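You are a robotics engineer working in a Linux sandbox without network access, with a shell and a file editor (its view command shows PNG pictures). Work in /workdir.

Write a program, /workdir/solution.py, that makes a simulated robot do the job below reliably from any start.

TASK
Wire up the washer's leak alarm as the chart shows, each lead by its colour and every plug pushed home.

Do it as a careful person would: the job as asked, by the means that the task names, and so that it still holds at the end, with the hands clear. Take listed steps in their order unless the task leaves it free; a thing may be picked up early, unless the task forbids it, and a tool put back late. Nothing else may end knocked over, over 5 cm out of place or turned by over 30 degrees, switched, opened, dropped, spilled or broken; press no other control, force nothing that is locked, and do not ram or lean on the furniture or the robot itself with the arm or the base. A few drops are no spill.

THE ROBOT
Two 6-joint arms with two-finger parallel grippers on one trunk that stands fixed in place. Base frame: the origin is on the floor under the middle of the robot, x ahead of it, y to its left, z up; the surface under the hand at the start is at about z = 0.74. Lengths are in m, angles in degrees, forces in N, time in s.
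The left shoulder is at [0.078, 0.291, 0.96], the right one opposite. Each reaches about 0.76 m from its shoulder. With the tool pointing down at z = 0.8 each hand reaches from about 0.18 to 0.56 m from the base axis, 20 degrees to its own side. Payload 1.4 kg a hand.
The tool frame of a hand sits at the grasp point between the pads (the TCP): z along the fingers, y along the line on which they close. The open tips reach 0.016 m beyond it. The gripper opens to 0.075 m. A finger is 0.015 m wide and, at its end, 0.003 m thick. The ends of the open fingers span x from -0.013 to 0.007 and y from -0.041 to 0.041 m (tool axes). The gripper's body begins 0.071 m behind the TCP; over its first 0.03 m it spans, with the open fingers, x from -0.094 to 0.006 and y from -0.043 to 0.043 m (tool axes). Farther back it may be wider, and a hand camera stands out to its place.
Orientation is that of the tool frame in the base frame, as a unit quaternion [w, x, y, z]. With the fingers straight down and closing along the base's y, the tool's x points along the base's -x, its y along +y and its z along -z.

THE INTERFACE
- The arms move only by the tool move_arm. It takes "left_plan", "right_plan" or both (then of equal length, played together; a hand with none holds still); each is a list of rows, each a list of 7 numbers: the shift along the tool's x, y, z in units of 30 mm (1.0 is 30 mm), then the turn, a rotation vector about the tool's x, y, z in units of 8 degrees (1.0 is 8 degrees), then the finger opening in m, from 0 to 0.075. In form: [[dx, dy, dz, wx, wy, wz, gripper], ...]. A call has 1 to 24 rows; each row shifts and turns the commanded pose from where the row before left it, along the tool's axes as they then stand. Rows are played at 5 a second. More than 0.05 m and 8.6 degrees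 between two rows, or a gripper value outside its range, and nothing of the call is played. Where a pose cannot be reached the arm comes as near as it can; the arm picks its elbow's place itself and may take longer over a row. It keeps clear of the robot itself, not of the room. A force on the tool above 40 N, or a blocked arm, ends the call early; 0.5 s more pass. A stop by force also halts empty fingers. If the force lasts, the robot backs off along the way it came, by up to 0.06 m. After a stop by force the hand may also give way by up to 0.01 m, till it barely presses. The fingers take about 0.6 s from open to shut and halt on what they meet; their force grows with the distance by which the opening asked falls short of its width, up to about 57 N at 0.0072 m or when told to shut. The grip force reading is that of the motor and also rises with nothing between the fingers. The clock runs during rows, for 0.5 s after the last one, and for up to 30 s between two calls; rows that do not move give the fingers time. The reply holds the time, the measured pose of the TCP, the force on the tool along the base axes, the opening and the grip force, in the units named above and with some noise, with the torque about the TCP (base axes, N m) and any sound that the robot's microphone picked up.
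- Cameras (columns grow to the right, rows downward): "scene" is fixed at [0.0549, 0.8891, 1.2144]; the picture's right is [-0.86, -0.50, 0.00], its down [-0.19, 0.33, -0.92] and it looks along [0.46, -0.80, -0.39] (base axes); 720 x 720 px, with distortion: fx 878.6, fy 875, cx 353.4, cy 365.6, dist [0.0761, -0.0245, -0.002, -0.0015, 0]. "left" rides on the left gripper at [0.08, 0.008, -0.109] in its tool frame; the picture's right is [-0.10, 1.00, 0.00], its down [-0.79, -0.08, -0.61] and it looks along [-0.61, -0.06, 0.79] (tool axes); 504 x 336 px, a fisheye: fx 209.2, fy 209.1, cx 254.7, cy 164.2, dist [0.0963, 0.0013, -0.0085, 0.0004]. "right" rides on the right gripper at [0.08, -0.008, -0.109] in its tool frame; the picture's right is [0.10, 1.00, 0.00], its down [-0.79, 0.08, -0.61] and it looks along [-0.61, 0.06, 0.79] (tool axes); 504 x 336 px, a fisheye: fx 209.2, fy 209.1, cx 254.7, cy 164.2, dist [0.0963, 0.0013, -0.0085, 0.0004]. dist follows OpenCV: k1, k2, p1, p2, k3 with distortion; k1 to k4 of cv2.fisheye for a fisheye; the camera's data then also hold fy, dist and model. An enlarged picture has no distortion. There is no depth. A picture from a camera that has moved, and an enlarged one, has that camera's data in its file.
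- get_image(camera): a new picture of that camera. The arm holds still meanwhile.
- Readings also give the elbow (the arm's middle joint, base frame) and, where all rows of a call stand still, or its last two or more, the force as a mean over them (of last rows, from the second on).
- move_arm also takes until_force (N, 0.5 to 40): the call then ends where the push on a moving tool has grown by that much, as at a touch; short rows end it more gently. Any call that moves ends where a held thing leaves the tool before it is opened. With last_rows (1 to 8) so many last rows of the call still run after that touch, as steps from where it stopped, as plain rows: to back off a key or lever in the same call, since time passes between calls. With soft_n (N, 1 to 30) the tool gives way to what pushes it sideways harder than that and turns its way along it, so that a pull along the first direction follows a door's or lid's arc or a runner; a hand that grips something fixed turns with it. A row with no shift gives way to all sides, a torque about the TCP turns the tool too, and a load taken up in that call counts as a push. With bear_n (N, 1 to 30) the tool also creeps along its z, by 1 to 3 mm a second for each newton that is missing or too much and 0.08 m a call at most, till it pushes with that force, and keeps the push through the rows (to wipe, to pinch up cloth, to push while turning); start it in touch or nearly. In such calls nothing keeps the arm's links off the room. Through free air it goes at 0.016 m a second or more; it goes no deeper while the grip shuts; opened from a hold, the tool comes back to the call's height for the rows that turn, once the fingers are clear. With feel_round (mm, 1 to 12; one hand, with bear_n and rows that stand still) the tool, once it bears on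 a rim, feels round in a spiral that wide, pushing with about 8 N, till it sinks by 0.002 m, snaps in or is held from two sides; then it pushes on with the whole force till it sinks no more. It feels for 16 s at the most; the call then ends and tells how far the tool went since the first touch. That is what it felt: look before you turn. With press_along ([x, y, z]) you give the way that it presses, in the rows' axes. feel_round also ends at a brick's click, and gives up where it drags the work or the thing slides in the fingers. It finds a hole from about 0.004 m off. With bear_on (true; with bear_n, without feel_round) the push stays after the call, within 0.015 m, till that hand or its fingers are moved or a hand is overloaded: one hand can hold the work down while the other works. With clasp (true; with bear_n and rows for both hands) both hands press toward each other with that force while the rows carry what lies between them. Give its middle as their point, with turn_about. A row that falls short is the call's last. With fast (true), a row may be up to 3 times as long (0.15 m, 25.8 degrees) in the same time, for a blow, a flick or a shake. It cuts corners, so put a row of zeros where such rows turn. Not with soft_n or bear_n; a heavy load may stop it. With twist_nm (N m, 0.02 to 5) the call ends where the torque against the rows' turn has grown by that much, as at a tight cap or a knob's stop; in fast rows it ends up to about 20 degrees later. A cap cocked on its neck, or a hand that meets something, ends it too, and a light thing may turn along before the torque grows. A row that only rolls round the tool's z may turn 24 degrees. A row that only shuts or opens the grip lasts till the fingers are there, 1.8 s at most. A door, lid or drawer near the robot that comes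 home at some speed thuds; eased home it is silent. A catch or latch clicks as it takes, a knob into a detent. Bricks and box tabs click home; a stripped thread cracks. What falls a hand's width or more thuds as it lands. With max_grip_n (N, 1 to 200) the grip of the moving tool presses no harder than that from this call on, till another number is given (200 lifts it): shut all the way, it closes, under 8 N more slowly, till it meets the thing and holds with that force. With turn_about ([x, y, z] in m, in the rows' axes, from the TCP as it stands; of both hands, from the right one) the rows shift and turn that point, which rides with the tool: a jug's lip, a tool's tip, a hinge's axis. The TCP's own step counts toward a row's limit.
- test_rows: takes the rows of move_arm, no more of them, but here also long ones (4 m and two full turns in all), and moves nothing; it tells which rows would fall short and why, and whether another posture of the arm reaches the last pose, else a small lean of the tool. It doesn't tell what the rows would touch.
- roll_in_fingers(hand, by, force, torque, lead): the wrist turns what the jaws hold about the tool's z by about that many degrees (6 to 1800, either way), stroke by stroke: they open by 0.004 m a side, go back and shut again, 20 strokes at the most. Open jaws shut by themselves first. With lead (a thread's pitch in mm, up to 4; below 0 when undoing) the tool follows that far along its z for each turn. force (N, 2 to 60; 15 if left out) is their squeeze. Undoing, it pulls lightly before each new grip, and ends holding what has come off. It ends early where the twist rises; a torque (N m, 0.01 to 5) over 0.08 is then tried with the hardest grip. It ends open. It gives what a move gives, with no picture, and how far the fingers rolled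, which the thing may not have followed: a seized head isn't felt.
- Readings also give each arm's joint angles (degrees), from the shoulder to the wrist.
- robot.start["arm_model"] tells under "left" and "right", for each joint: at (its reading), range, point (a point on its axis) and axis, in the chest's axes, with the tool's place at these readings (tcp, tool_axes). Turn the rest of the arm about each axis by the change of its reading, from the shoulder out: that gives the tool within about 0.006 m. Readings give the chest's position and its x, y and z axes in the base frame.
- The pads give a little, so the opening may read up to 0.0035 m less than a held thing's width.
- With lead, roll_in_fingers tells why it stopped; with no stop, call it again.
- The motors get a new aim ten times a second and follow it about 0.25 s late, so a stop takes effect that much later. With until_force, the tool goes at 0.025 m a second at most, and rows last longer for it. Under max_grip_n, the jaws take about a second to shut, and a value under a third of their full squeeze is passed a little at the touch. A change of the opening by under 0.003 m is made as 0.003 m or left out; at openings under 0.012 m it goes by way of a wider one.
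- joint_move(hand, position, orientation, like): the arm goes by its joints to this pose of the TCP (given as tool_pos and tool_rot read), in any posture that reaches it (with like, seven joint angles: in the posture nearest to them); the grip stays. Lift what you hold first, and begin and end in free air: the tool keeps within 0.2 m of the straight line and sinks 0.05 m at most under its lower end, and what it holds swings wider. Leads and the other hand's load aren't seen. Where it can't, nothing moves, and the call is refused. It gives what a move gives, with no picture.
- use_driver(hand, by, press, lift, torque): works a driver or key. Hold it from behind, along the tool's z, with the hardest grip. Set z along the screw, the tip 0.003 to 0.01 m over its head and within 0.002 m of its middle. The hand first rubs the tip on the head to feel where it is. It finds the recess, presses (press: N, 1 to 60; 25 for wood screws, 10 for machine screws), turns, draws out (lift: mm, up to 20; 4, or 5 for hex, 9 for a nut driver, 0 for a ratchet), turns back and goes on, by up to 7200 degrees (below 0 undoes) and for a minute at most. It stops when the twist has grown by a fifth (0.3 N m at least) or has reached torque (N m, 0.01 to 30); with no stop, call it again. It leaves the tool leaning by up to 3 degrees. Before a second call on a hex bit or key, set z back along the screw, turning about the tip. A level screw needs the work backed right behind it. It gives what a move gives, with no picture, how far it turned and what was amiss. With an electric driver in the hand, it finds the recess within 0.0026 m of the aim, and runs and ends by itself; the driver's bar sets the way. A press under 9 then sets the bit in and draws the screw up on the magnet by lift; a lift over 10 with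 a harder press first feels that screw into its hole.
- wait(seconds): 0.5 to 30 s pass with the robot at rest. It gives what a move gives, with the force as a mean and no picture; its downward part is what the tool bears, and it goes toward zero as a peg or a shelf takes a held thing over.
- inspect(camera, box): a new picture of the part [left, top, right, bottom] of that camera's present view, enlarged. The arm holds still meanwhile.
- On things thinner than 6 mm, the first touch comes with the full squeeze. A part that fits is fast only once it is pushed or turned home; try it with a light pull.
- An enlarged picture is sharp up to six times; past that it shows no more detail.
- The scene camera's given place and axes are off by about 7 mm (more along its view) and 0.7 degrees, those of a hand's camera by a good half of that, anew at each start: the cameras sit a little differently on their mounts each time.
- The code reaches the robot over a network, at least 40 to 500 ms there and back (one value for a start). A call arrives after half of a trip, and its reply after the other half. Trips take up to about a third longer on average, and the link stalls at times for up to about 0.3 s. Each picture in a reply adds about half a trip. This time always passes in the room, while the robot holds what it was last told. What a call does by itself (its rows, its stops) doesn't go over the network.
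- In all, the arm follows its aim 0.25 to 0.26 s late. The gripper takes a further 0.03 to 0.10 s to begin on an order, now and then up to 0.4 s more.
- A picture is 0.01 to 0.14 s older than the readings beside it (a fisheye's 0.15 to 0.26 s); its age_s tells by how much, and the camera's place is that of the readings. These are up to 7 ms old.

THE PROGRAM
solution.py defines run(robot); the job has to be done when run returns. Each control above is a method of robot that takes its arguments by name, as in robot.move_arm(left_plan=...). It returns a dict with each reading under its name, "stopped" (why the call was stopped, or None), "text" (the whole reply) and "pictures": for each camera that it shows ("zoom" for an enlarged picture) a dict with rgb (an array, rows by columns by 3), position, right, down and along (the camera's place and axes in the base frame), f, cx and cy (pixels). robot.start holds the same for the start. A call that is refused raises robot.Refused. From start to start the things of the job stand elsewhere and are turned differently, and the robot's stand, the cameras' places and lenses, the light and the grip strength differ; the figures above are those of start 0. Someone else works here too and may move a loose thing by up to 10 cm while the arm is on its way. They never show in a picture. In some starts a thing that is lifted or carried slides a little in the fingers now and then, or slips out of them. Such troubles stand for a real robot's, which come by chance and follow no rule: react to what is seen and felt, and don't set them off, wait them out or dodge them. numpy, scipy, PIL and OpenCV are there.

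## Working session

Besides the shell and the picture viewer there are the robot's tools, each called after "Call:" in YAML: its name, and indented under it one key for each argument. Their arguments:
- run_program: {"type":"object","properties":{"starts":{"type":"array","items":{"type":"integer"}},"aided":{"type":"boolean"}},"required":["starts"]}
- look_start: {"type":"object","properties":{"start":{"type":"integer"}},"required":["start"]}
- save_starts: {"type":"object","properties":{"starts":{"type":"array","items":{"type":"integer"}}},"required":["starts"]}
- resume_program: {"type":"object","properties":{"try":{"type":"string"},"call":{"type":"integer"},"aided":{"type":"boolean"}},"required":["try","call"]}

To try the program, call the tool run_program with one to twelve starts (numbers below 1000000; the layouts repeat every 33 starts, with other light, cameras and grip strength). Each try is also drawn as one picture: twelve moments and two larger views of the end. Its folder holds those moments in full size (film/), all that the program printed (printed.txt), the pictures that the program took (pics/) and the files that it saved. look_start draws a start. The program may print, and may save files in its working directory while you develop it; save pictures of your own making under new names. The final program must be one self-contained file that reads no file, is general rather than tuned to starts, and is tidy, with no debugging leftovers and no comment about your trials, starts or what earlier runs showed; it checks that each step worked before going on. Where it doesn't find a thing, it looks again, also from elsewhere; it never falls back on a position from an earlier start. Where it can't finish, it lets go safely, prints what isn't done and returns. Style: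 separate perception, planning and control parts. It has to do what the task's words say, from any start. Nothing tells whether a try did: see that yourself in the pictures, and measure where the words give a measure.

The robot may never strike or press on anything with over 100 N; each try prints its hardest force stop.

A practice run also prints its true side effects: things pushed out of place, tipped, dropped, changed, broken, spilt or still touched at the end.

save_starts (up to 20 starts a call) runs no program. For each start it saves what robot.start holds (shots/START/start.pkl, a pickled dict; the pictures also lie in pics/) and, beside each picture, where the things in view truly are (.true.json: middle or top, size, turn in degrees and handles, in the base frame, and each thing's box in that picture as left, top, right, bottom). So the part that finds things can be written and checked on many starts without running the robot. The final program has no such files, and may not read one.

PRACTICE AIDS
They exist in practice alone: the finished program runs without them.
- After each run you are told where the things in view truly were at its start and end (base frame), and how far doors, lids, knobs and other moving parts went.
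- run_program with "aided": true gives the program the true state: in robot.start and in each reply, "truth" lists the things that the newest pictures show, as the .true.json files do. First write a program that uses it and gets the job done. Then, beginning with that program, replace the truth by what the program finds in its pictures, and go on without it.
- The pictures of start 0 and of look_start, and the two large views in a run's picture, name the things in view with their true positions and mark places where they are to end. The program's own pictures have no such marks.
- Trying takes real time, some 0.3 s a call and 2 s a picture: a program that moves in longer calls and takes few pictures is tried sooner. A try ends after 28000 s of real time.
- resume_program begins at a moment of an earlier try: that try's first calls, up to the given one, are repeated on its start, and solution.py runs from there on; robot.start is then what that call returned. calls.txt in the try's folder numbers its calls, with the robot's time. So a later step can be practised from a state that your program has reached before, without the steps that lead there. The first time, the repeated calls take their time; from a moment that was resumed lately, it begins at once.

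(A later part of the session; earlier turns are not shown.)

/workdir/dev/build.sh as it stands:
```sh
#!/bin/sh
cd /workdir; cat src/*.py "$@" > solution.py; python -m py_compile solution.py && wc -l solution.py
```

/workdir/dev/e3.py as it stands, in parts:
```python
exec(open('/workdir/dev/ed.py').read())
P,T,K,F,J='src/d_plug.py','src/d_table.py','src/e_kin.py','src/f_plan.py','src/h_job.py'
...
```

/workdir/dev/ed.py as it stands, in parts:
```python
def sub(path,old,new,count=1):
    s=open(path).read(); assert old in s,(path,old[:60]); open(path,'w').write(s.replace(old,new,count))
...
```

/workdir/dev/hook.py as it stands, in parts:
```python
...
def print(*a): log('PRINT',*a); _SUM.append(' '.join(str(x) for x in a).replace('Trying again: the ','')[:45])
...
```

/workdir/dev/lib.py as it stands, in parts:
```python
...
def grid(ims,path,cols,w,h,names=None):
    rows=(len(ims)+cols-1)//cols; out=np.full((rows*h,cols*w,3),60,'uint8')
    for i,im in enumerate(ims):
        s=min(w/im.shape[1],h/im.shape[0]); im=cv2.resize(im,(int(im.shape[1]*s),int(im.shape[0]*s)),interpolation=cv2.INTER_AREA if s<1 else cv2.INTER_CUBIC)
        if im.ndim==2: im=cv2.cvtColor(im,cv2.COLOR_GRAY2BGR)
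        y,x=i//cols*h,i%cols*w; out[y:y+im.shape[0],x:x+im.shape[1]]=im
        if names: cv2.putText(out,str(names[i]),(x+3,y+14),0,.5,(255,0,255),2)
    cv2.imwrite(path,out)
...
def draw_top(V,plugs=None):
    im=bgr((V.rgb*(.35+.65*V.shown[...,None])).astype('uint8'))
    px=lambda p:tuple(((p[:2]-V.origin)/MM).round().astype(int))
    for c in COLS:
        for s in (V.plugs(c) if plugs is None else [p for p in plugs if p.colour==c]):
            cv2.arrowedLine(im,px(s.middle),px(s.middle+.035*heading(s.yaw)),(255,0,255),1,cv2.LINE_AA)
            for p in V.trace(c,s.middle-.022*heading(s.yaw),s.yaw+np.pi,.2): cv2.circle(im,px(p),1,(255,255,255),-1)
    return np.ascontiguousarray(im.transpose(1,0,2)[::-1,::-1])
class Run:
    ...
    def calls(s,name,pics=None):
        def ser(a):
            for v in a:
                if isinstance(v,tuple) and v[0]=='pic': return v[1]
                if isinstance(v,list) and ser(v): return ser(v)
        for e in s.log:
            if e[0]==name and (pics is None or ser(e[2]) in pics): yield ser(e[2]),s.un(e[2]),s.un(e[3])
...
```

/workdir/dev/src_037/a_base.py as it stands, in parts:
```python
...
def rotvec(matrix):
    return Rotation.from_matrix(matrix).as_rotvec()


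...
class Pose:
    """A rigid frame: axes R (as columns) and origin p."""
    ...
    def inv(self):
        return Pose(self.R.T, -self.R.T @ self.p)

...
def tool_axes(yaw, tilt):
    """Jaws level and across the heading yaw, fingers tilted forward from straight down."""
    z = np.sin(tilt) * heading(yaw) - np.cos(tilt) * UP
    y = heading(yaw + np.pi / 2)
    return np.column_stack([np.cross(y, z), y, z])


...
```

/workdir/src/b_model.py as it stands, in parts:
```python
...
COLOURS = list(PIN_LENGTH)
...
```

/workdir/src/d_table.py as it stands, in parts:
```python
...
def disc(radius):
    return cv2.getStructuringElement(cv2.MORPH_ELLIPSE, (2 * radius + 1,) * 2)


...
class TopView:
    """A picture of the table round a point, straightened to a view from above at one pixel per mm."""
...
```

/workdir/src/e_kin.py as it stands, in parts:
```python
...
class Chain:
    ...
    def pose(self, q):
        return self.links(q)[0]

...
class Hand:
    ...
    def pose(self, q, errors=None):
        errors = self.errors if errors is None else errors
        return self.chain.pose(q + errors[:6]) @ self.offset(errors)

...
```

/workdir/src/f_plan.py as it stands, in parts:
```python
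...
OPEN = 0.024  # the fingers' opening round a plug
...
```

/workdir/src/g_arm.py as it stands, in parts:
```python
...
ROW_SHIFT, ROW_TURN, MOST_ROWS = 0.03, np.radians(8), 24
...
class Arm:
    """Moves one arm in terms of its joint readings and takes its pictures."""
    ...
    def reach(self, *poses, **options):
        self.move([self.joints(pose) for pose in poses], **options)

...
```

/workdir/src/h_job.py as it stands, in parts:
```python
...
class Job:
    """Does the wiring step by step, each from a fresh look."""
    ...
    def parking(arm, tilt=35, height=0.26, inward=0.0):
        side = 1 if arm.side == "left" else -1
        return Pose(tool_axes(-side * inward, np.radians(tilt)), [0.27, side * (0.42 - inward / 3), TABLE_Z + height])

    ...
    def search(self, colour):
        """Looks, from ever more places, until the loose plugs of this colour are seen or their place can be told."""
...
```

View /workdir/view/b.png

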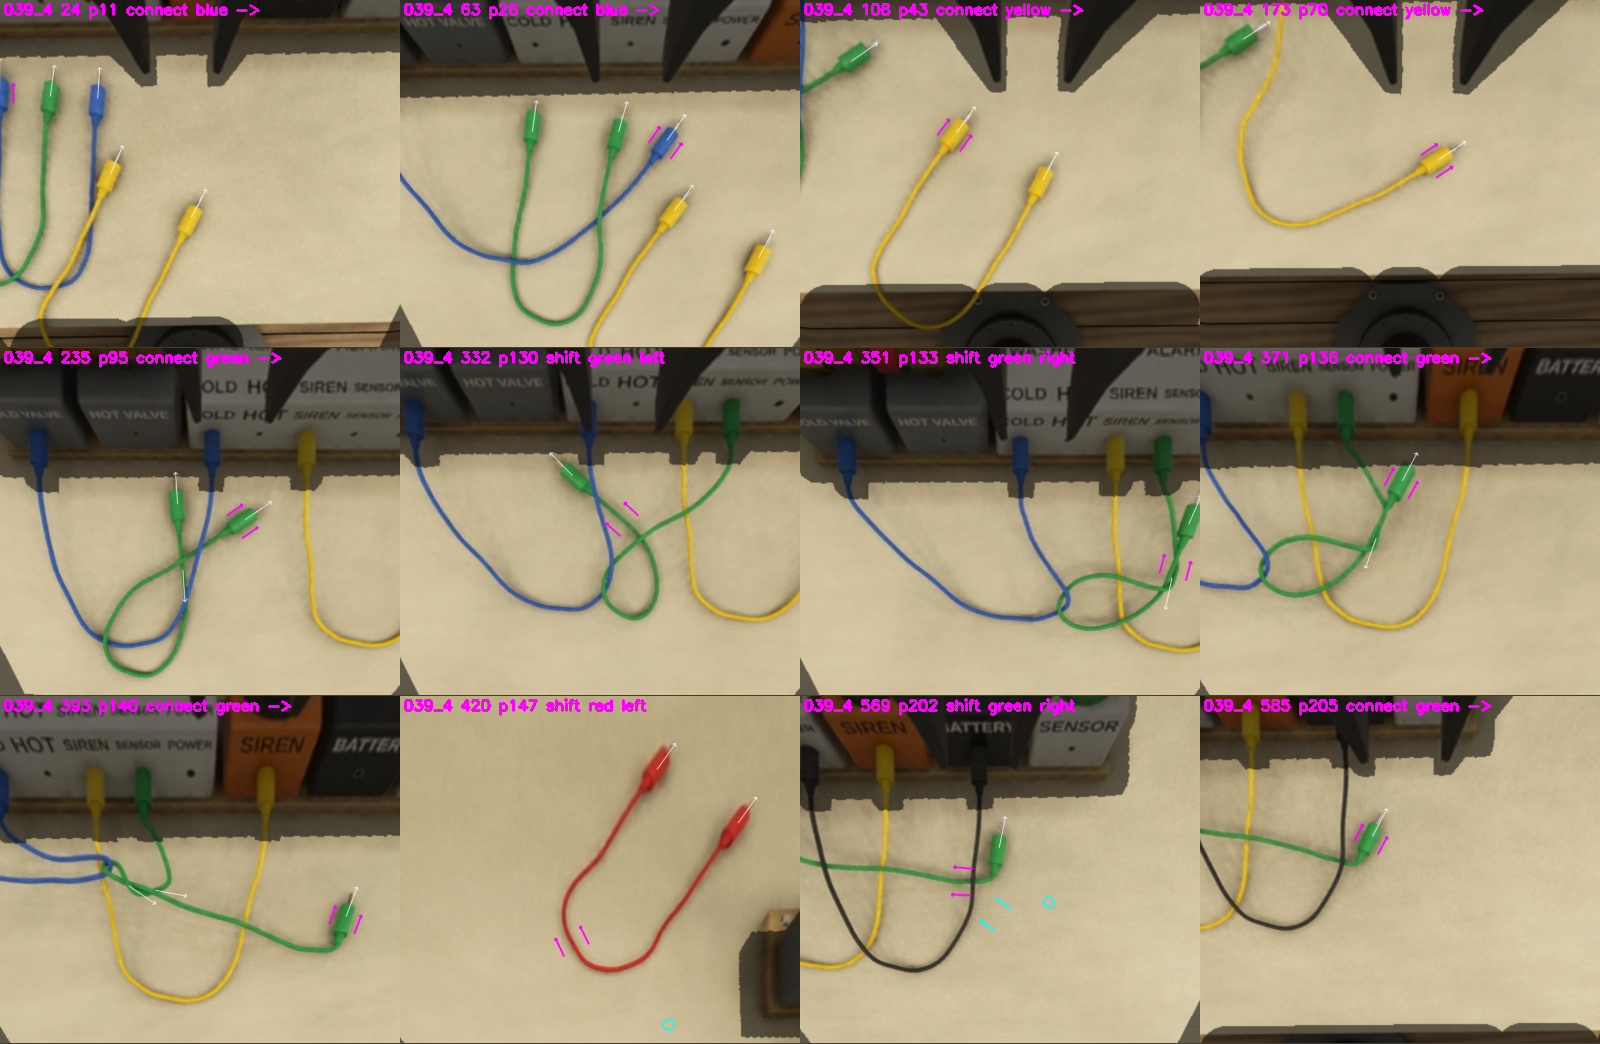

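```bash
cd /workdir && cat src/d_table.py src/b_model.py
```

```text
# ======================================================================================
# Perception: the leads on the table
# ======================================================================================

# A score of 0 marks a plug that is not seen itself, but is expected at the end of its cable.
Sighting = namedtuple("Sighting", "colour middle yaw score view")

# Round the middle of a lying plug: where its colour should show (weight above 0) and where not.
PLUG_PATTERN = [(1.0, patch(range(-10, 11, 4), (1, 4.5))), (-0.7, patch(range(-10, 11, 4), (10, 12))),
                (-0.45, patch((23, 26), (1, 4))), (0.45, patch(range(-32, -19, 3), (0.7,))),
                (-0.5, patch((-30, -26, -22), (7, 9)))]


def disc(radius):
    return cv2.getStructuringElement(cv2.MORPH_ELLIPSE, (2 * radius + 1,) * 2)


def hidden_parts(picture, solids):
    """A mask of what the hand itself and these solids cover in the picture."""
    mask = np.zeros(picture.rgb.shape[:2], np.uint8)
    half = picture.opening / MM / 2
    shapes = [picture.fingers((FINGER_CORNERS + [0, half, 0]) * [1, s, 1] * MM) for s in (1, -1)]
    shapes.append(Solid(picture.fingers, HAND_PARTS[0]).lattice(0.05))
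    shapes += [picture.pose.inv(solid.lattice(0.03)) for solid in solids]
    for points in shapes:
        points = points[points[:, 2] > 0.01]
        if len(points) > 2:
            cv2.fillConvexPoly(mask, cv2.convexHull(picture.pixels(points).round().astype(np.int32)), 1)
    return cv2.dilate(mask, np.ones((7, 7), np.uint8))


class TopView:
    """A picture of the table round a point, straightened to a view from above at one pixel per mm."""

    def __init__(self, picture, centre, half, solids):
        self.picture, self.origin = picture, centre[:2] - half
        steps = np.arange(0, 2 * half, MM)
        grid = np.stack(np.broadcast_arrays(self.origin[0] + steps[None], self.origin[1] + steps[:, None],
                                            TABLE_Z + 6 * MM), -1)
        uv = picture.pixels(picture.pose.inv(grid))
        self.shown = (picture.inside(uv, 1) & (sample(hidden_parts(picture, solids), uv) == 0)).astype(np.float32)
        self.rgb = sample(picture.balanced, uv)
        other = (self.shown * (table_likeness(self.rgb) < 0.5)).astype(np.uint8)
        bulky = cv2.dilate(cv2.erode(other, disc(19), borderValue=0), disc(27))
        self.shown *= 1 - bulky
        self.maps = {colour: likeness(self.rgb, colour) * self.shown for colour in COLOURS}
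        coloured = np.max([self.maps[colour] for colour in COLOURS if colour != "black"], 0)
        self.maps["black"] *= 1 - cv2.dilate(coloured, disc(2))  # the blurred rim of a coloured lead looks grey
        self.bare = table_likeness(self.rgb) * self.shown

    def at(self, image, points):
        uv = (points[..., :2] - self.origin) / MM
        inside = ((uv >= 0) & (uv <= len(image) - 1)).all(-1)
        return sample(image, uv.reshape(-1, uv.shape[-2], 2)).reshape(inside.shape) * inside

    def plugs(self, colour):
        """The plugs of this colour that lie in view."""
        own = self.maps[colour]
        blobs, found = cv2.GaussianBlur(own, (0, 0), 4.5), []
        yaws = np.radians(np.arange(0, 360, 4.0))
        turns = np.array([rot(UP * yaw) for yaw in yaws])
        shifts = patch(range(-9, 10, 2), np.arange(-3, 3.1, 1.5), False)
        for _ in range(12):
            _, peak, _, place = cv2.minMaxLoc(blobs)
            if peak < 0.55:
                break
            cv2.circle(blobs, place, 13, 0.0, -1)
            spot = np.r_[self.origin + np.array(place) * MM, TABLE_Z + BODY_RADIUS * MM]
            scores = sum(weight * self.at(own, spot + (shifts[:, None] + points) @ turns.transpose(0, 2, 1)[:, None])
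                         .mean(-1) for weight, points in PLUG_PATTERN)
            scores = cv2.blur(np.r_[scores[-1:], scores, scores[:1]], (1, 3))[1:-1]
            turn, shift = np.unravel_index(scores.argmax(), scores.shape)
            middle = spot + turns[turn] @ shifts[shift]
            around = middle + patch(range(-24, 25, 6), (11, 16, 21)) @ turns[turn].T
            sides = self.at(self.bare, around).reshape(-1, 2).mean(0)
            if scores.max() > 0.8 and (sides.min() > 0.25 if colour == "black" else sides.mean() > 0.3):
                found.append(Sighting(colour, middle, yaws[turn], float(scores.max()), self))
        return distinct(found)

    def cable_near(self, colour, point, yaw):
        """The point and direction of the cable that runs closest to an expected one; None if there is none."""
        ridge = cv2.GaussianBlur(self.maps[colour], (0, 0), 1.2)
        offsets, turns = np.meshgrid(np.arange(-25, 25.1, 0.5) * MM, np.radians(np.arange(-36, 37, 3.0)))
        middles = point + offsets[..., None] * heading(yaw + np.pi / 2)
        lines = middles[:, :, None] + heading(yaw + turns)[:, :, None] * np.arange(-12, 13, 3)[:, None] * MM
        scores = self.at(ridge, lines).mean(-1) - 10 * np.abs(offsets) - 0.2 * np.abs(turns)
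        best = np.unravel_index(scores.argmax(), scores.shape)
        return (middles[best], yaw + turns[best]) if scores.max() > 0.25 else None

    def clutter(self, colour, point, yaw, radius, raised):
        """How much (0 to 1) of the fingers' room round a plug or cable is taken; raised leads may hang in the air."""
        along = np.arange(-2 * radius, 8.5, 2)
        beside, over = patch(along, np.arange(radius + 3.5, 17.1, 1.5)), patch(along, (radius / 4, radius * 3 / 4))
        frame, eye = Pose(rot(UP * yaw), point), self.picture.pose.p

        def share(room, height, colours):
            room = frame(room - [0.4 * height, 0, 0])
            room = room + (room - eye) * height / (eye[2] - point[2] - height)
            apart = np.abs(frame.inv(room)[:, 1]) > (BODY_RADIUS + 6 if height else radius + 4.5) * MM
            return sum((self.at(self.maps[each], room) * (apart | (each != colour))).mean() for each in colours)

        taken = [share(room, height, raised if height else COLOURS) * (1 - 10 * height)
                 for room in (beside, over) for height in np.array([0, 10, 20, 30]) * MM]
        return float(max(taken) + 0.1 * (1 - self.at(self.shown, frame(beside)).mean()))

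    def trace(self, colour, point, yaw, length):
        """Follows a cable from a point in the direction yaw, also across short gaps; returns points 5 mm apart."""
        ridge, points, blind = cv2.GaussianBlur(self.maps[colour], (0, 0), 1.6), [point], 0
        bends = np.linspace(-0.5, 0.5, 21)
        while len(points) * 5 * MM < length and blind < 5:
            rays = heading(yaw + bends)[:, None] * np.array([4, 7, 10, 13, 16])[:, None] * MM
            scores = self.at(ridge, points[-1] + rays) @ [0.3, 0.25, 0.2, 0.15, 0.1] - 0.3 * bends**2
            blind = blind + 1 if scores.max() < 0.2 else 0
            yaw += bends[scores.argmax()]
            points.append(points[-1] + 5 * MM * heading(yaw))
        return np.array(points[:len(points) - blind])

    def far_end(self, colour, seat):
        """Where the cable of a plug in this seat is last seen; its other plug should be there. Or None."""
        eye, hanging = self.picture.pose.p, seat([-0.065, 0, -0.004])
        start = eye + (hanging - eye) * (eye[2] - TABLE_Z - BODY_RADIUS * MM) / (eye[2] - hanging[2])
        start = self.cable_near(colour, start, yaw_of(-seat.R[:, 0]))
        cable = self.trace(colour, *start, CABLE_LENGTH - 0.01) if start else []
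        if len(cable) < 40:
            return None
        yaw = yaw_of(cable[-1] - cable[-4])
        return Sighting(colour, cable[-1] + 0.02 * heading(yaw), yaw, 0.0, self)


def distinct(sightings):
    """Of sightings of the same plug, the best."""
    kept = []
    for sighting in sorted(sightings, key=lambda s: -s.score):
        if all(s.colour != sighting.colour or
               Solid(Pose(rot(UP * s.yaw), s.middle), [(-30, -8, -9), (20, 8, 9)]).distance(sighting.middle) > 0
               for s in kept):
            kept.append(sighting)
    return kept


def measure_plug(picture, colour, guess):
    """The pose (base frame) of a plug that lies about level; its size tells its height if all of it is seen."""
    for height_doubt, least in ((2.5 * MM, 0.8), (0.8 * MM, 0.45)):
        def prior(plug):
            plug = picture.pose @ plug
            return [(plug([-BODY_LENGTH / 2 * MM, 0, 0])[2] - guess.p[2]) / height_doubt, plug.R[2, 0] / 0.07]

        fit = fit_plug(picture, colour, picture.pose.inv @ guess, prior)
        if fit.seen > least:
            return picture.pose @ fit.pose
    return guess


def measure_gap(picture, colour, seat):
    """How far a plug stands out of its socket (seat: its pose at home, in the camera); endless if there is none."""
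    def prior(plug):
        plug = seat.inv @ plug
        return np.r_[plug([4 * MM, 0, 0])[1:] / (0.4 * MM), plug.R[1:, 0] / 0.04]

    fits = [fit_plug(picture, colour, seat @ Pose(p=[-gap, 0, 0]), prior, reaches=(2.5, 1.0, 0.6))
            for gap in np.arange(0, PIN_LENGTH[colour], 4.0) * MM]
    best = max(fits, key=lambda fit: fit.seen + fit.rear)
    body = sample(picture.balanced, picture.pixels(best.pose(patch(range(-24, -11, 3), (1, 4))))[None])
    if likeness(body, colour).mean() < 0.5 or best.seen < 0.25:
        return np.inf
    return float(-(seat.inv @ best.pose).p[0])


# ======================================================================================
# What the things look like (sizes in mm)
# ======================================================================================
# Board frame: x into the front faces, y to the left along the row, z up; the origin is
# the controller's middle socket.

Socket = namedtuple("Socket", "y bore label text_z text_height face ink letters")
SOCKETS = {
    "cold valve": Socket(223.7, 2.23, "COLDVALVE", 22.9, 6.6, 110, 200, [
        (-26.3, 6.1), (-19.3, 6.6), (-12.6, 5.0), (-6.6, 5.9), (2.3, 5.9), (8.2, 6.1), (14.6, 5.0), (19.7, 6.0),
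        (26.1, 5.4)]),
    "hot valve": Socket(143.1, 2.23, "HOTVALVE", 22.9, 7.6, 110, 200, [
        (-26.2, 6.5), (-18.2, 7.5), (-10.7, 6.4), (-1.0, 6.9), (5.8, 7.1), (13.1, 5.6), (19.0, 7.0), (26.3, 6.1)]),
    "controller cold": Socket(80.0, 2.23, "COLD", 22.9, 8.6, 205, 60, [
        (-13.2, 7.9), (-4.2, 8.5), (4.7, 6.3), (12.7, 7.6)]),
    "controller hot": Socket(40.0, 2.23, "HOT", 22.9, 11.2, 205, 60, [
        (-11.6, 9.4), (0.5, 11.2), (11.8, 9.5)]),
    "controller siren": Socket(0.0, 2.23, "SIREN", 22.9, 7.9, 205, 60, [
        (-14.2, 6.8), (-8.7, 1.6), (-2.8, 7.2), (5.2, 6.5), (13.0, 6.8)]),
    "controller sensor": Socket(-40.0, 2.23, "SENSOR", 22.9, 5.9, 205, 60, [
        (-15.2, 5.0), (-9.5, 4.7), (-3.7, 5.0), (2.1, 5.0), (8.1, 5.8), (14.5, 5.2)]),
    "controller power": Socket(-80.0, 3.20, "POWER", 22.9, 6.4, 205, 60, [
        (-14.4, 5.2), (-7.8, 6.3), (-0.1, 8.6), (7.6, 5.2), (13.9, 5.5)]),
    "siren": Socket(-143.5, 2.23, "SIREN", 22.9, 11.2, 135, 60, [
        (-19.6, 9.6), (-11.8, 2.3), (-3.5, 10.1), (7.7, 9.1), (18.7, 9.5)]),
    "battery": Socket(-221.9, 3.20, "BATTERY", 22.9, 9.2, 62, 200, [
        (-25.5, 8.1), (-16.2, 8.7), (-8.4, 7.9), (-0.3, 7.9), (8.1, 7.6), (17.2, 8.3), (25.8, 8.1)]),
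    "sensor": Socket(-300.5, 2.23, "SENSOR", 22.9, 9.9, 215, 60, [
        (-25.9, 8.4), (-16.1, 8.0), (-6.1, 8.4), (3.8, 8.4), (14.3, 9.9), (25.3, 8.8)]),
}

# Plug frame: x along the pin, the origin in the middle of the body's front.
BODY_RADIUS, BODY_LENGTH = 6.9, 27.0
PLUG_PROFILE = [(0.0, 6.1), (-0.7, 6.9), (-25.6, 6.9), (-26.6, 6.5), (-27.0, 5.6)]
RELIEF_PROFILE = [(-27.0, 4.1), (-36.0, 2.7)]
PIN_LENGTH = {"blue": 14.0, "red": 14.0, "yellow": 14.0, "green": 14.0, "black": 10.0}
COLOURS = list(PIN_LENGTH)
CABLE_LENGTH = 0.37  # in m

# Finger frame (the tool's axes): the outer edge of a finger's back as (thickness, z), the corners of a
# finger as (x, distance from its pad, z), and the other parts of the hand as boxes.
FINGER_BACK = 6.0
FINGER_TIP = np.array([4.0, 0.0, 20.7]) * MM  # in m: the point that meets the table
FINGER_EDGE = [(2.75, 14.0), (7.5, -10.5), (12.5, -21.0)]
FINGER_CORNERS = np.array([(x, y, z) for front, thickness, z in [(-8, 2.8, 20.7), (-33, 8, -12), (-48, 16, -29),
                                                                 (-94, 30, -50), (-94, 30, -71)]
                           for x in (FINGER_BACK, front) for y in (0, thickness)])
HAND_PARTS = np.array([
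    [(-94, -72, -105), (8, 72, -58)],  # slides
    [(-78, -34, -230), (-8, 34, -105)],  # wrist
    [(58, -28, -135), (104, 28, -95)],  # camera
], float)
FINGER_SHIFT = np.array([1.0, -0.6, -10.0])  # of this frame from the one that the arm reports

TABLE_Z = 0.74
SOCKET_HEIGHT = 38.0
BOARD_PARTS = np.array([
    [(-11, -354, -38), (72, 279, -25)],  # base plate
    [(0, -334, -26), (62, 257, 36)],  # housings
    [(10, 105, 35), (52, 270, 70)],  # valve bodies
    [(6, -170, 35), (56, -117, 50)],  # horn
    [(6, -327, 35), (56, -274, 46)],  # probe
], float)

# Chart frame: x into the sheet, y to its left, z up along it; the origin is in the middle of its lower edge.
CHART_LEAN = np.radians(26.8)
CHART_SOLID = [(-25, -225, 0), (100, 225, 310)]
CHART_ROWS = 55.5 + 39.7 * np.arange(5)
LINK_ENDS = (83.0, -64.0)
CHART_COLUMNS = [(143.7, 86.0), (-133.7, 103.0)]  # the controller's and the devices': middle, widest word
WORD_HEIGHT = 18.0
```

```bash
cd /workdir && cat src/a_base.py; grep -h "robot's body" runs/0[23]*/log.txt | cut -c1-200 | head -20
```

```text
"""Wires up the washer's leak alarm: every lead goes into its two sockets and is pushed home."""
import re
from collections import Counter, namedtuple
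from contextlib import suppress
from itertools import product

import cv2
import numpy as np
from scipy.optimize import least_squares, linear_sum_assignment
from scipy.spatial.transform import Rotation

MM = 0.001
UP = np.array([0.0, 0.0, 1.0])

# ======================================================================================
# Geometry
# ======================================================================================


def unit(v):
    return v / np.linalg.norm(v, axis=-1, keepdims=True)


def rot(vector):
    return cv2.Rodrigues(np.asarray(vector, float))[0]


def rotvec(matrix):
    return Rotation.from_matrix(matrix).as_rotvec()


def heading(yaw):
    return np.stack([np.cos(yaw), np.sin(yaw), np.zeros_like(yaw)], -1)


def yaw_of(vector):
    return np.arctan2(vector[..., 1], vector[..., 0])


def wrap(angle):
    return (angle + np.pi) % (2 * np.pi) - np.pi


def patch(xs, ys, mirrored=True):
    """Points (m) on a small grid given in mm, on both sides of the x axis if mirrored."""
    return np.array([(x, s * y, 0) for x in xs for y in ys for s in ((1, -1) if mirrored else (1,))]) * MM


class Pose:
    """A rigid frame: axes R (as columns) and origin p."""

    def __init__(self, R=None, p=None):
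        self.R = np.eye(3) if R is None else np.array(R, float)
        self.p = np.zeros(3) if p is None else np.array(p, float)

    def __matmul__(self, other):
        return Pose(self.R @ other.R, self.R @ other.p + self.p)

    def __call__(self, points):
        return np.asarray(points) @ self.R.T + self.p

    @property
    def inv(self):
        return Pose(self.R.T, -self.R.T @ self.p)

    def shifted(self, by):
        return Pose(self.R, self.p + by)

    def nudged(self, step):
        """Turned about its own origin by step[:3] and shifted by step[3:], in the outer axes."""
        return Pose(rot(step[:3]) @ self.R, self.p + step[3:])

    def minus(self, other):
        return np.r_[rotvec(self.R @ other.R.T), self.p - other.p]


class Solid:
    """A box, given by its lower and upper corner (mm) in a frame."""

    def __init__(self, pose, corners):
        self.pose, (self.low, self.high) = pose, np.asarray(corners) * MM

    def lattice(self, spacing):
        """Points that fill the box, its corners among them."""
        axes = [np.linspace(a, b, int((b - a) / spacing) + 2) for a, b in zip(self.low, self.high)]
        return self.pose(np.stack(np.meshgrid(*axes), -1).reshape(-1, 3))

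    def distance(self, points):
        local = self.pose.inv(points)
        beyond = np.maximum(self.low - local, local - self.high)
        return np.linalg.norm(np.maximum(beyond, 0), axis=-1) + np.minimum(beyond.max(-1), 0)


def tool_axes(yaw, tilt):
    """Jaws level and across the heading yaw, fingers tilted forward from straight down."""
    z = np.sin(tilt) * heading(yaw) - np.cos(tilt) * UP
    y = heading(yaw + np.pi / 2)
    return np.column_stack([np.cross(y, z), y, z])


class Picture:
    """A camera picture; points are given in the camera's frame (right, down, along)."""

    def __init__(self, data):
        self.rgb = np.asarray(data["rgb"], np.uint8)
        axes = np.column_stack([data["right"], data["down"], data["along"]])
        self.read = Pose(Rotation.from_matrix(axes).as_matrix(), data["position"])
        self.focal = np.array([data["f"], data.get("fy", data["f"])], float)
        self.centre = np.array([data["cx"], data["cy"]], float)
        self.dist = data.get("dist")
        self.fisheye = data.get("model") == "fisheye"
        self.pose = self.read

    def pixels(self, points):
        x, y, z = np.moveaxis(np.asarray(points, float), -1, 0)
        if self.fisheye:
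            r = np.maximum(np.hypot(x, y), 1e-9)
            t = np.arctan2(r, z)
            k = self.dist
            s = t * (1 + t**2 * (k[0] + t**2 * (k[1] + t**2 * (k[2] + t**2 * k[3])))) / r
            s = np.where(t < 1.15, s, 1e3 / r)
            a, b = x * s, y * s
        else:
            z = np.maximum(z, 1e-4)
            a, b = x / z, y / z
            if self.dist is not None:
                k1, k2, p1, p2, k3 = self.dist
                r2 = np.minimum(a * a + b * b, 1.0)
                s = 1 + r2 * (k1 + r2 * (k2 + r2 * k3))
                a, b = (a * s + 2 * p1 * a * b + p2 * (r2 + 2 * a * a),
                        b * s + p1 * (r2 + 2 * b * b) + 2 * p2 * a * b)
        return np.stack([a, b], -1) * self.focal + self.centre

    def inside(self, uv, margin=0):
        h, w = self.rgb.shape[:2]
        return ((uv >= margin) & (uv <= np.array([w, h]) - 1 - margin)).all(-1)


def sample(image, uv):
    uv = np.clip(uv, -1e4, 1e4).astype(np.float32)
    return cv2.remap(image, uv[..., 0], uv[..., 1], cv2.INTER_LINEAR, borderMode=cv2.BORDER_REPLICATE)


[308 p110]   ROBOT move_arm  ["left hand out of reach, approached as far as the arm can: row 3 (row 3: the arm would meet the robot's body; short by 0.005 m and 0.0 degrees)"]
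[522 p150]   ROBOT move_arm  ["left hand out of reach, approached as far as the arm can: row 3 (row 3: the arm would meet the robot's body; short by 0.006 m and 0.0 degrees)"]
[332 p112]   ROBOT move_arm  ["left hand out of reach, approached as far as the arm can: row 4 (row 4: the arm would meet the robot's body; short by 0.007 m and 0.0 degrees)"]
[406 p150]   ROBOT move_arm  ["left hand out of reach, approached as far as the arm can: row 3 (row 3: the arm would meet the robot's body; short by 0.005 m and 0.0 degrees)"]
[476 p143]   ROBOT move_arm  ["left hand out of reach, approached as far as the arm can: row 4 (row 4: the arm would meet the robot's body; short by 0.009 m and 0.0 degrees)"]
[562 p160]   ROBOT move_arm  ["left hand out of reach, approached as far as the arm can: row 3 (row 3: the arm would meet the robot's body; short by 0.01 m and 1.0 degrees)"]
[139 p56]   ROBOT move_arm  ["right hand out of reach, approached as far as the arm can: row 2 (row 2: the arm would meet the robot's body; short by 0.009 m and 0.0 degrees)"]
[143 p56]   ROBOT move_arm  ["right hand out of reach, approached as far as the arm can: row 3 (row 3: the arm would meet the robot's body; short by 0.007 m and 0.0 degrees)"]
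[118 p44]   ROBOT move_arm  ["left hand out of reach, approached as far as the arm can: row 2 (row 2: the arm would meet the robot's body; short by 0.007 m and 0.0 degrees)"]
[122 p44]   ROBOT move_arm  ["left hand out of reach, approached as far as the arm can: row 2 (row 2: the arm would meet the robot's body; short by 0.009 m and 0.0 degrees)"]
[225 p77]   ROBOT move_arm  ["left hand out of reach, approached as far as the arm can: row 2 (row 2: the arm would meet the robot's body; short by 0.004 m and 0.0 degrees)"]
[229 p77]   ROBOT move_arm  ["left hand out of reach, approached as far as the arm can: row 1 (row 1: the arm would meet the robot's body; short by 0.01 m and 1.0 degrees)"]
```

```bash
cd /workdir && cat > dev/probe_body.py <<'EOF'


import pickle
def run(robot):
    out=[]
    for side in ('left','right'):
        arm=Arm(robot,side); s=1 if side=='left' else -1
        for y in (-.2,-.15,-.1,-.05,0,.05,.1,.15,.2,.3,.4,.5):
          for yaw in (-40,0,30):
            for z,tilt in ((.76,30),(.81,30)):
                poses=[arm.chain.pose(arm.q)]+[Pose(tool_axes(np.radians(s*yaw),np.radians(tilt)),[x,s*y,z]) for x in .40-.01*np.arange(23)]
                rows=[]
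                for a,b in zip(poses,poses[1:]):
                    st=a.inv@b; rows.append(np.r_[st.p/ROW_SHIFT,rotvec(st.R)/ROW_TURN,OPEN].tolist())
                try: t=robot.test_rows(**{side+'_plan':rows})['text']
                except robot.Refused as e: t='REFUSED '+str(e)
                out.append((side,s*y,s*yaw,z,tilt,t))
    pickle.dump(out,open('body.pkl','wb'))
    print(out[14][-1][:600])
EOF
dev/build.sh dev/probe_body.py
```

```text
2114 solution.py
```

Call:
run_program:
  starts: [13]
  aided: true

```text
start 13: the program ran to its end; ended at 16 s after 144 calls; force stops 0; side effects: none; picture: runs/040_start13/film.png
truly, at the start (base frame, m): blue lead middle [0.259, 0.172, 0.743]; blue plug middle [0.369, 0.223, 0.747], turned -87.0 degrees; blue plug middle [0.373, 0.131, 0.747], turned -87.0 degrees; red lead middle [0.5, 0.377, 0.743]; red plug middle [0.596, 0.445, 0.747], turned -74.0 degrees; red plug middle [0.621, 0.356, 0.747], turned -74.0 degrees; yellow lead middle [0.247, -0.188, 0.743]; yellow plug middle [0.325, -0.096, 0.747], turned -63.0 degrees; yellow plug middle [0.367, -0.178, 0.747], turned -63.0 degrees; green lead middle [0.311, 0.064, 0.743]; green plug middle [0.432, 0.067, 0.747], turned -111.0 degrees; green plug middle [0.399, -0.018, 0.747], turned -111.0 degrees; black lead middle [0.457, -0.38, 0.743]; black plug middle [0.575, -0.36, 0.747], turned -103.0 degrees; black plug middle [0.553, -0.45, 0.747], turned -103.0 degrees
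truly, at the end (base frame, m): blue lead middle [0.259, 0.172, 0.743]; blue plug middle [0.369, 0.223, 0.747], turned -87.0 degrees; blue plug middle [0.373, 0.131, 0.747], turned -87.0 degrees; red lead middle [0.5, 0.377, 0.743]; red plug middle [0.596, 0.445, 0.747], turned -74.0 degrees; red plug middle [0.621, 0.356, 0.747], turned -74.0 degrees; yellow lead middle [0.247, -0.188, 0.743]; yellow plug middle [0.325, -0.096, 0.747], turned -63.0 degrees; yellow plug middle [0.367, -0.178, 0.747], turned -63.0 degrees; green lead middle [0.311, 0.064, 0.743]; green plug middle [0.432, 0.067, 0.747], turned -111.0 degrees; green plug middle [0.399, -0.018, 0.747], turned -111.0 degrees; black lead middle [0.457, -0.38, 0.743]; black plug middle [0.575, -0.36, 0.747], turned -103.0 degrees; black plug middle [0.553, -0.45, 0.747], turned -103.0 degrees
left hand would fall short: row 1, 2, 3, 4, 5, 6, 7, 8, 9, 10, 11, 12, 13, 14, 15, 16, 17, 18, 19, 20, 21, 22, 23 (row 1: the arm would meet the other arm; short by 0.184 m and 15.0 degrees; no clear posture reaches the last pose from here; it does with the tool turned by [0.0, 30.0, 0.0] degrees about the base axes)
```

```bash
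cd /workdir && python - <<'EOF'
s=open('dev/probe_body.py').read()
s=s.replace("    for side in ('left','right'):\n        arm=Arm(robot,side);","    arms=[Arm(robot,side) for side in ('left','right')]\n    for arm in arms: arm.reach(Job.parking(arm),rest=2)\n    for arm in arms:\n        side=arm.side;").replace("arm.chain.pose(arm.q)","arm.chain.pose(arm.aim)")
open('dev/probe_body.py','w').write(s)
EOF
dev/build.sh dev/probe_body.py
```

```text
2116 solution.py
```

Call:
run_program:
  starts: [13]
  aided: true

```text
start 13: the program ran to its end; ended at 22 s after 146 calls; force stops 0; side effects: none; picture: runs/041_start13/film.png
truly, at the start (base frame, m): blue lead middle [0.259, 0.172, 0.743]; blue plug middle [0.369, 0.223, 0.747], turned -87.0 degrees; blue plug middle [0.373, 0.131, 0.747], turned -87.0 degrees; red lead middle [0.5, 0.377, 0.743]; red plug middle [0.596, 0.445, 0.747], turned -74.0 degrees; red plug middle [0.621, 0.356, 0.747], turned -74.0 degrees; yellow lead middle [0.247, -0.188, 0.743]; yellow plug middle [0.325, -0.096, 0.747], turned -63.0 degrees; yellow plug middle [0.367, -0.178, 0.747], turned -63.0 degrees; green lead middle [0.311, 0.064, 0.743]; green plug middle [0.432, 0.067, 0.747], turned -111.0 degrees; green plug middle [0.399, -0.018, 0.747], turned -111.0 degrees; black lead middle [0.457, -0.38, 0.743]; black plug middle [0.575, -0.36, 0.747], turned -103.0 degrees; black plug middle [0.553, -0.45, 0.747], turned -103.0 degrees
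truly, at the end (base frame, m): blue lead middle [0.259, 0.172, 0.743]; blue plug middle [0.369, 0.223, 0.747], turned -87.0 degrees; blue plug middle [0.373, 0.131, 0.747], turned -87.0 degrees; red lead middle [0.5, 0.377, 0.743]; red plug middle [0.596, 0.445, 0.747], turned -74.0 degrees; red plug middle [0.621, 0.356, 0.747], turned -74.0 degrees; yellow lead middle [0.247, -0.188, 0.743]; yellow plug middle [0.325, -0.096, 0.747], turned -63.0 degrees; yellow plug middle [0.367, -0.178, 0.747], turned -63.0 degrees; green lead middle [0.311, 0.064, 0.743]; green plug middle [0.432, 0.067, 0.747], turned -111.0 degrees; green plug middle [0.399, -0.018, 0.747], turned -111.0 degrees; black lead middle [0.457, -0.38, 0.743]; black plug middle [0.575, -0.36, 0.747], turned -103.0 degrees; black plug middle [0.553, -0.45, 0.747], turned -103.0 degrees
left hand would fall short: row 10, 11, 12, 13, 14, 15, 16, 17, 18, 19, 20, 21, 22, 23 (row 10: the arm would meet the robot's body; short by 0.005 m and 0.0 degrees; no clear posture reaches the last pose from here; it does with the tool turned by [0.0, 30.0, 0.0] degrees about the base axes)
```

```bash
cd /workdir && python - <<'EOF'
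import pickle,re
D=pickle.load(open('runs/041_start13/body.pkl','rb'))
from collections import defaultdict
T=defaultdict(list)
for side,y,yaw,z,tilt,t in D:
    m=re.search(r'\(row (\d+): ([^;]*); short by ([\d.]+)',t)
    T[side,y].append('   -    ' if not m else f'{.41-.01*int(m[1]):.2f}{"B" if "body" in m[2] else m[2][-5:]}{int(float(m[3])*1000):3d}')
print('yaw(in) -40 lo/hi, 0 lo/hi, 30 lo/hi')
for k,v in T.items(): print(k,' | '.join(v))
print({re.search(r'\(row (\d+): ([^;]*);',d[-1])[2] for d in D if '(row' in d[-1]})
EOF
```

```text
yaw(in) -40 lo/hi, 0 lo/hi, 30 lo/hi
('left', -0.2) 0.27B  9 | 0.26B  6 | 0.40sture 29 | 0.40sture 35 | 0.40sture 71 | 0.40lder) 78
('left', -0.15) 0.27B  9 | 0.26B  6 | 0.31B  5 | 0.29B  9 | 0.40sture 24 | 0.40sture 31
('left', -0.1) 0.27B  8 | 0.26B  6 | 0.31B  5 | 0.29B 10 | 0.30B  4 | 0.27B 12
('left', -0.05) 0.27B  9 | 0.26B  6 | 0.31B  5 | 0.29B  9 | 0.30B  4 | 0.27B 13
('left', 0) 0.27B  8 | 0.26B  7 | 0.31B  5 | 0.29B 10 | 0.30B  4 | 0.27B 12
('left', 0.05) 0.27B  8 | 0.26B  6 | 0.31B  5 | 0.29B  9 | 0.30B  4 | 0.27B 11
('left', 0.1) 0.27B  9 | 0.26B  6 | 0.31B  5 | 0.29B  9 | 0.30B  4 | 0.27B 13
('left', 0.15) 0.27B  9 | 0.26B  6 | 0.31B  5 | 0.29B  9 | 0.29B 13 | 0.27B 12
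('left', 0.2) 0.27B  9 | 0.26B  6 | 0.31B  5 | 0.29B  9 | 0.29B 13 | 0.27B 12
('left', 0.3) 0.27B  9 | 0.26B  6 | 0.31B  5 | 0.29B  9 | 0.29B 12 | 0.27B 12
('left', 0.4) 0.22B 12 | 0.22B 10 | 0.31B  5 | 0.29B  9 | 0.29B 12 | 0.27B 12
('left', 0.5)    -     |    -     |    -     |    -     | 0.29B  6 | 0.26B 10
('right', 0.2) 0.27B  9 | 0.26B  6 | 0.40sture 28 | 0.40sture 34 | 0.40sture 72 | 0.40sture 78
('right', 0.15) 0.27B  9 | 0.26B  6 | 0.31B  5 | 0.29B  9 | 0.40sture 24 | 0.40sture 31
('right', 0.1) 0.27B  8 | 0.26B  6 | 0.31B  5 | 0.29B  9 | 0.29B 12 | 0.27B 11
('right', 0.05) 0.27B  9 | 0.26B  6 | 0.31B  5 | 0.29B  9 | 0.29B 13 | 0.27B 12
('right', 0) 0.27B  8 | 0.26B  7 | 0.31B  5 | 0.29B  9 | 0.29B 13 | 0.27B 11
('right', -0.05) 0.27B  8 | 0.26B  6 | 0.31B  5 | 0.29B  9 | 0.29B 13 | 0.27B 11
('right', -0.1) 0.27B  9 | 0.26B  6 | 0.31B  5 | 0.29B  9 | 0.29B 12 | 0.27B 13
('right', -0.15) 0.27B  9 | 0.26B  6 | 0.31B  5 | 0.29B  9 | 0.29B 13 | 0.27B 11
('right', -0.2) 0.27B  9 | 0.26B  6 | 0.31B  5 | 0.29B  8 | 0.29B 13 | 0.27B 11
('right', -0.3) 0.27B  9 | 0.26B  6 | 0.31B  5 | 0.29B  7 | 0.29B 12 | 0.27B 12
('right', -0.4) 0.22B 12 | 0.22B 10 | 0.31B  5 | 0.29B  9 | 0.29B 12 | 0.27B 12
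('right', -0.5)    -     |    -     |    -     |    -     | 0.29B  6 | 0.27B  9
{"the arm can't take that pose from this posture", "the arm would meet the robot's body", 'joint 4 at its end (1 is at the shoulder)'}
```

```bash
cd /workdir && cat dev/ed.py && cat > dev/e4.py <<'EOF'
exec(open('/workdir/dev/ed.py').read())
sub('a_base.py','from itertools import product','from itertools import combinations, product')
sub('d_table.py','''    def trace(self, colour''','''    def overlaps(self):
        """Pairs of colours whose first lead crosses over the second, so that it alone is seen unbroken there."""
        masks = {colour: (self.maps[colour] > 0.5).astype(np.uint8) for colour in COLOURS}
        found = set()
        for pair in combinations(COLOURS, 2):
            touching = np.bitwise_and(*(cv2.dilate(masks[colour], disc(3)) for colour in pair))
            count, places = cv2.connectedComponents(cv2.dilate(touching, disc(6)))
            for place in range(1, count):
                pieces = [count_pieces(masks[colour] * (places == place)) for colour in pair]
                if min(pieces) == 1 < max(pieces):
                    found.add(pair if pieces[0] == 1 else pair[::-1])
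        return found

    def trace(self, colour''')
sub('d_table.py','''def hidden_parts(''','''def count_pieces(mask):
    return int((cv2.connectedComponentsWithStats(mask)[2][1:, cv2.CC_STAT_AREA] > 8).sum())


def hidden_parts(''')
EOF
python dev/e4.py; cat > dev/t29.py <<'EOF'
exec(open('/workdir/dev/lib.py').read())
ims=[];names=[]
for d in sorted(glob.glob('runs/03[6-9]*')):
    try: R=Run(d[5:])
    except Exception as e: continue
    vs=[(n,a) for n,a,_ in R.calls('__init__',range(1,16)) if a[3]>.1][:2]
    out=[]
    for n,a in vs:
        V=TopView(*a[1:]); o=V.overlaps(); out.append(sorted(f'{x[:3]}>{y[:3]}' for x,y in o))
    if vs and d[-7:] not in [x[0] for x in names]:
        V=TopView(*vs[0][1][1:]); ims.append(draw_top(V,[])[60:-60]); names.append((d[-7:],out[0]))
    print(d[5:],out)
grid(ims[:20],'view/a.png',5,320,240,[f'{a[4:]} '+' '.join(b) for a,b in names])
EOF
python dev/t29.py
```

```text
def sub(path,old,new,count=1):
    s=open(path).read(); assert old in s,(path,old[:60]); open(path,'w').write(s.replace(old,new,count))
def between(path,a,b,new):
    s=open(path).read(); i=s.index(a); j=s.index(b,i) if b else len(s); open(path,'w').write(s[:i]+new+s[j:])Traceback (most recent call last):
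  File "/workdir/dev/e4.py", line 2, in <module>
    sub('a_base.py','from itertools import product','from itertools import combinations, product')
    ~~~^^^^^^^^^^^^^^^^^^^^^^^^^^^^^^^^^^^^^^^^^^^^^^^^^^^^^^^^^^^^^^^^^^^^^^^^^^^^^^^^^^^^^^^^^^^
  File "<string>", line 2, in sub
FileNotFoundError: [Errno 2] No such file or directory: 'a_base.py'
Traceback (most recent call last):
  File "/workdir/dev/t29.py", line 9, in <module>
    V=TopView(*a[1:]); o=V.overlaps(); out.append(sorted(f'{x[:3]}>{y[:3]}' for x,y in o))
                         ^^^^^^^^^^
AttributeError: 'TopView' object has no attribute 'overlaps'
```

View /workdir/view/a.png

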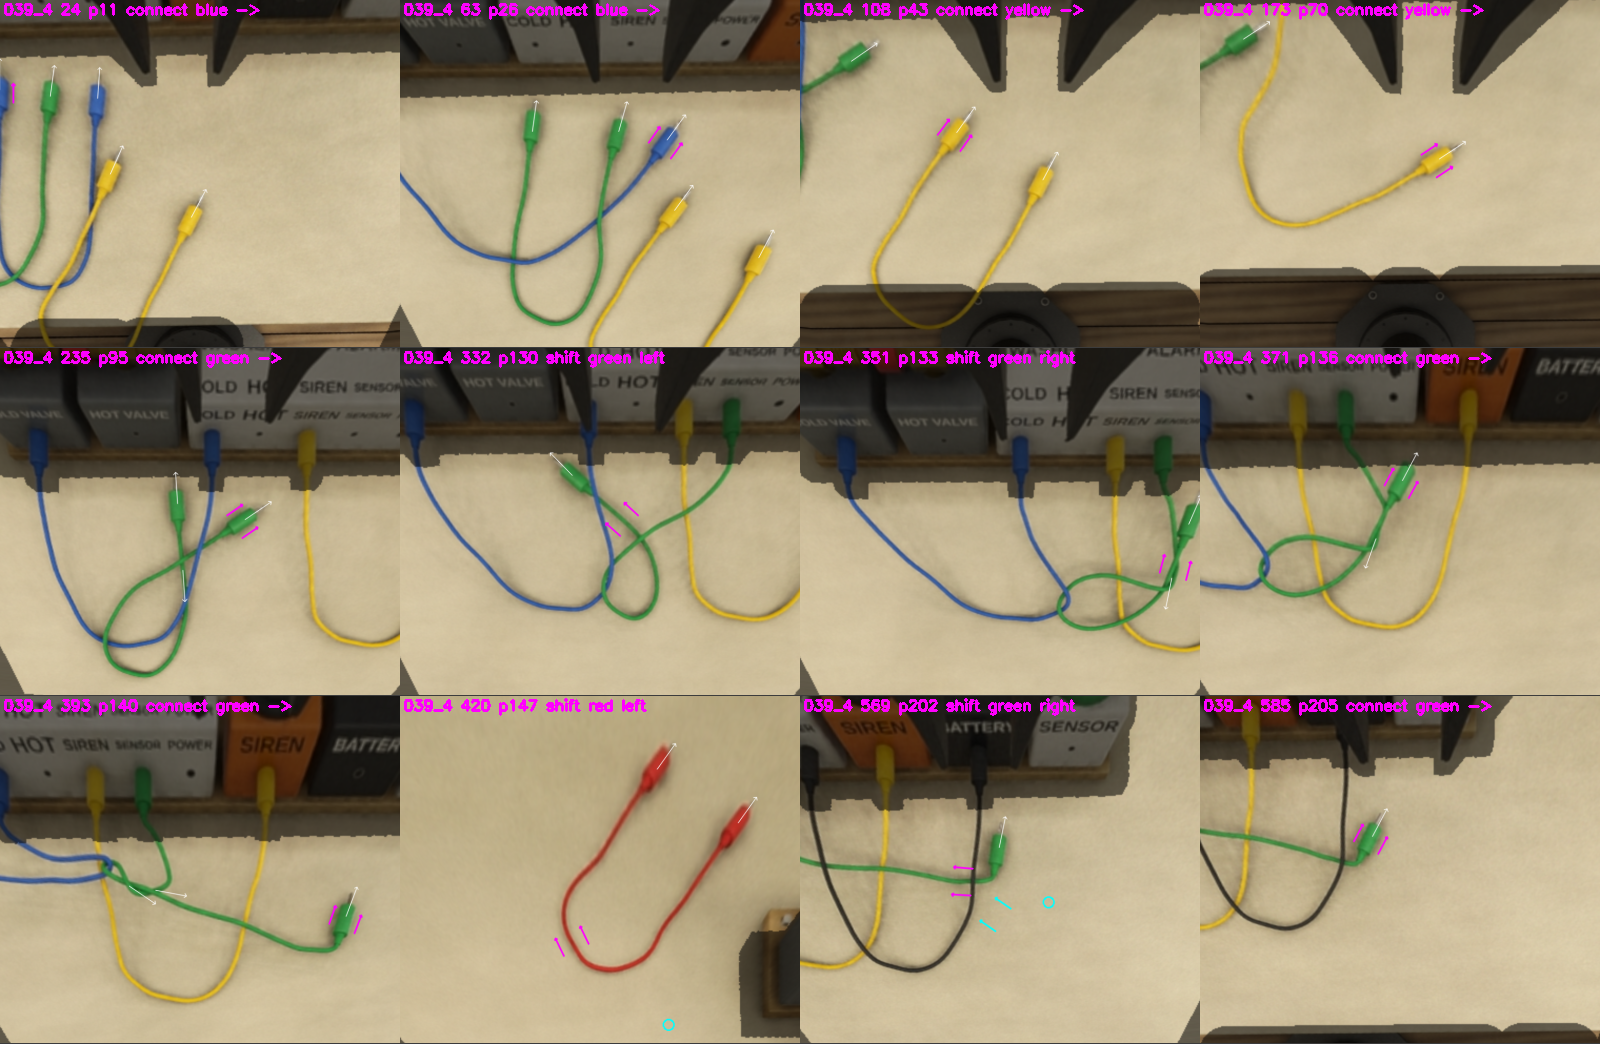

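```bash
cd /workdir && (cd src && python ../dev/e4.py) && python dev/t29.py
```

```text
036_start0 [['yel>gre'], ['yel>gre']]
036_start1 [[], []]
036_start2 [[], ['yel>bla']]
036_start5 [['blu>bla', 'blu>gre'], ['blu>gre']]
037_start0 [['yel>gre'], ['yel>bla', 'yel>gre']]
037_start3 [['gre>blu'], ['gre>blu']]
037_start4 [['gre>blu'], ['gre>blu', 'yel>blu']]
037_start5 [['blu>gre'], ['blu>gre']]
037_start6 [['yel>gre'], ['yel>gre']]
037_start7 [[], ['yel>bla']]
037_start8 [['blu>gre', 'yel>blu', 'yel>gre'], ['blu>gre', 'yel>blu', 'yel>gre']]
037_start9 [['gre>yel'], ['gre>yel']]
038_start0 [['yel>gre'], ['yel>gre']]
038_start10 []
038_start4 [['gre>blu', 'yel>blu'], ['gre>blu', 'yel>blu']]
038_start7 [[], ['yel>bla']]
038_start8 [['blu>gre', 'yel>blu', 'yel>gre'], ['blu>gre', 'yel>blu', 'yel>gre']]
038_start9 [['gre>yel'], ['gre>yel']]
039_start10 [['yel>gre'], ['yel>gre']]
039_start11 []
039_start12 [[], []]
039_start13 [[], []]
039_start14 [['yel>bla', 'yel>gre'], ['yel>bla', 'yel>gre']]
039_start4 [['gre>blu', 'yel>blu'], ['gre>blu', 'yel>blu']]
```

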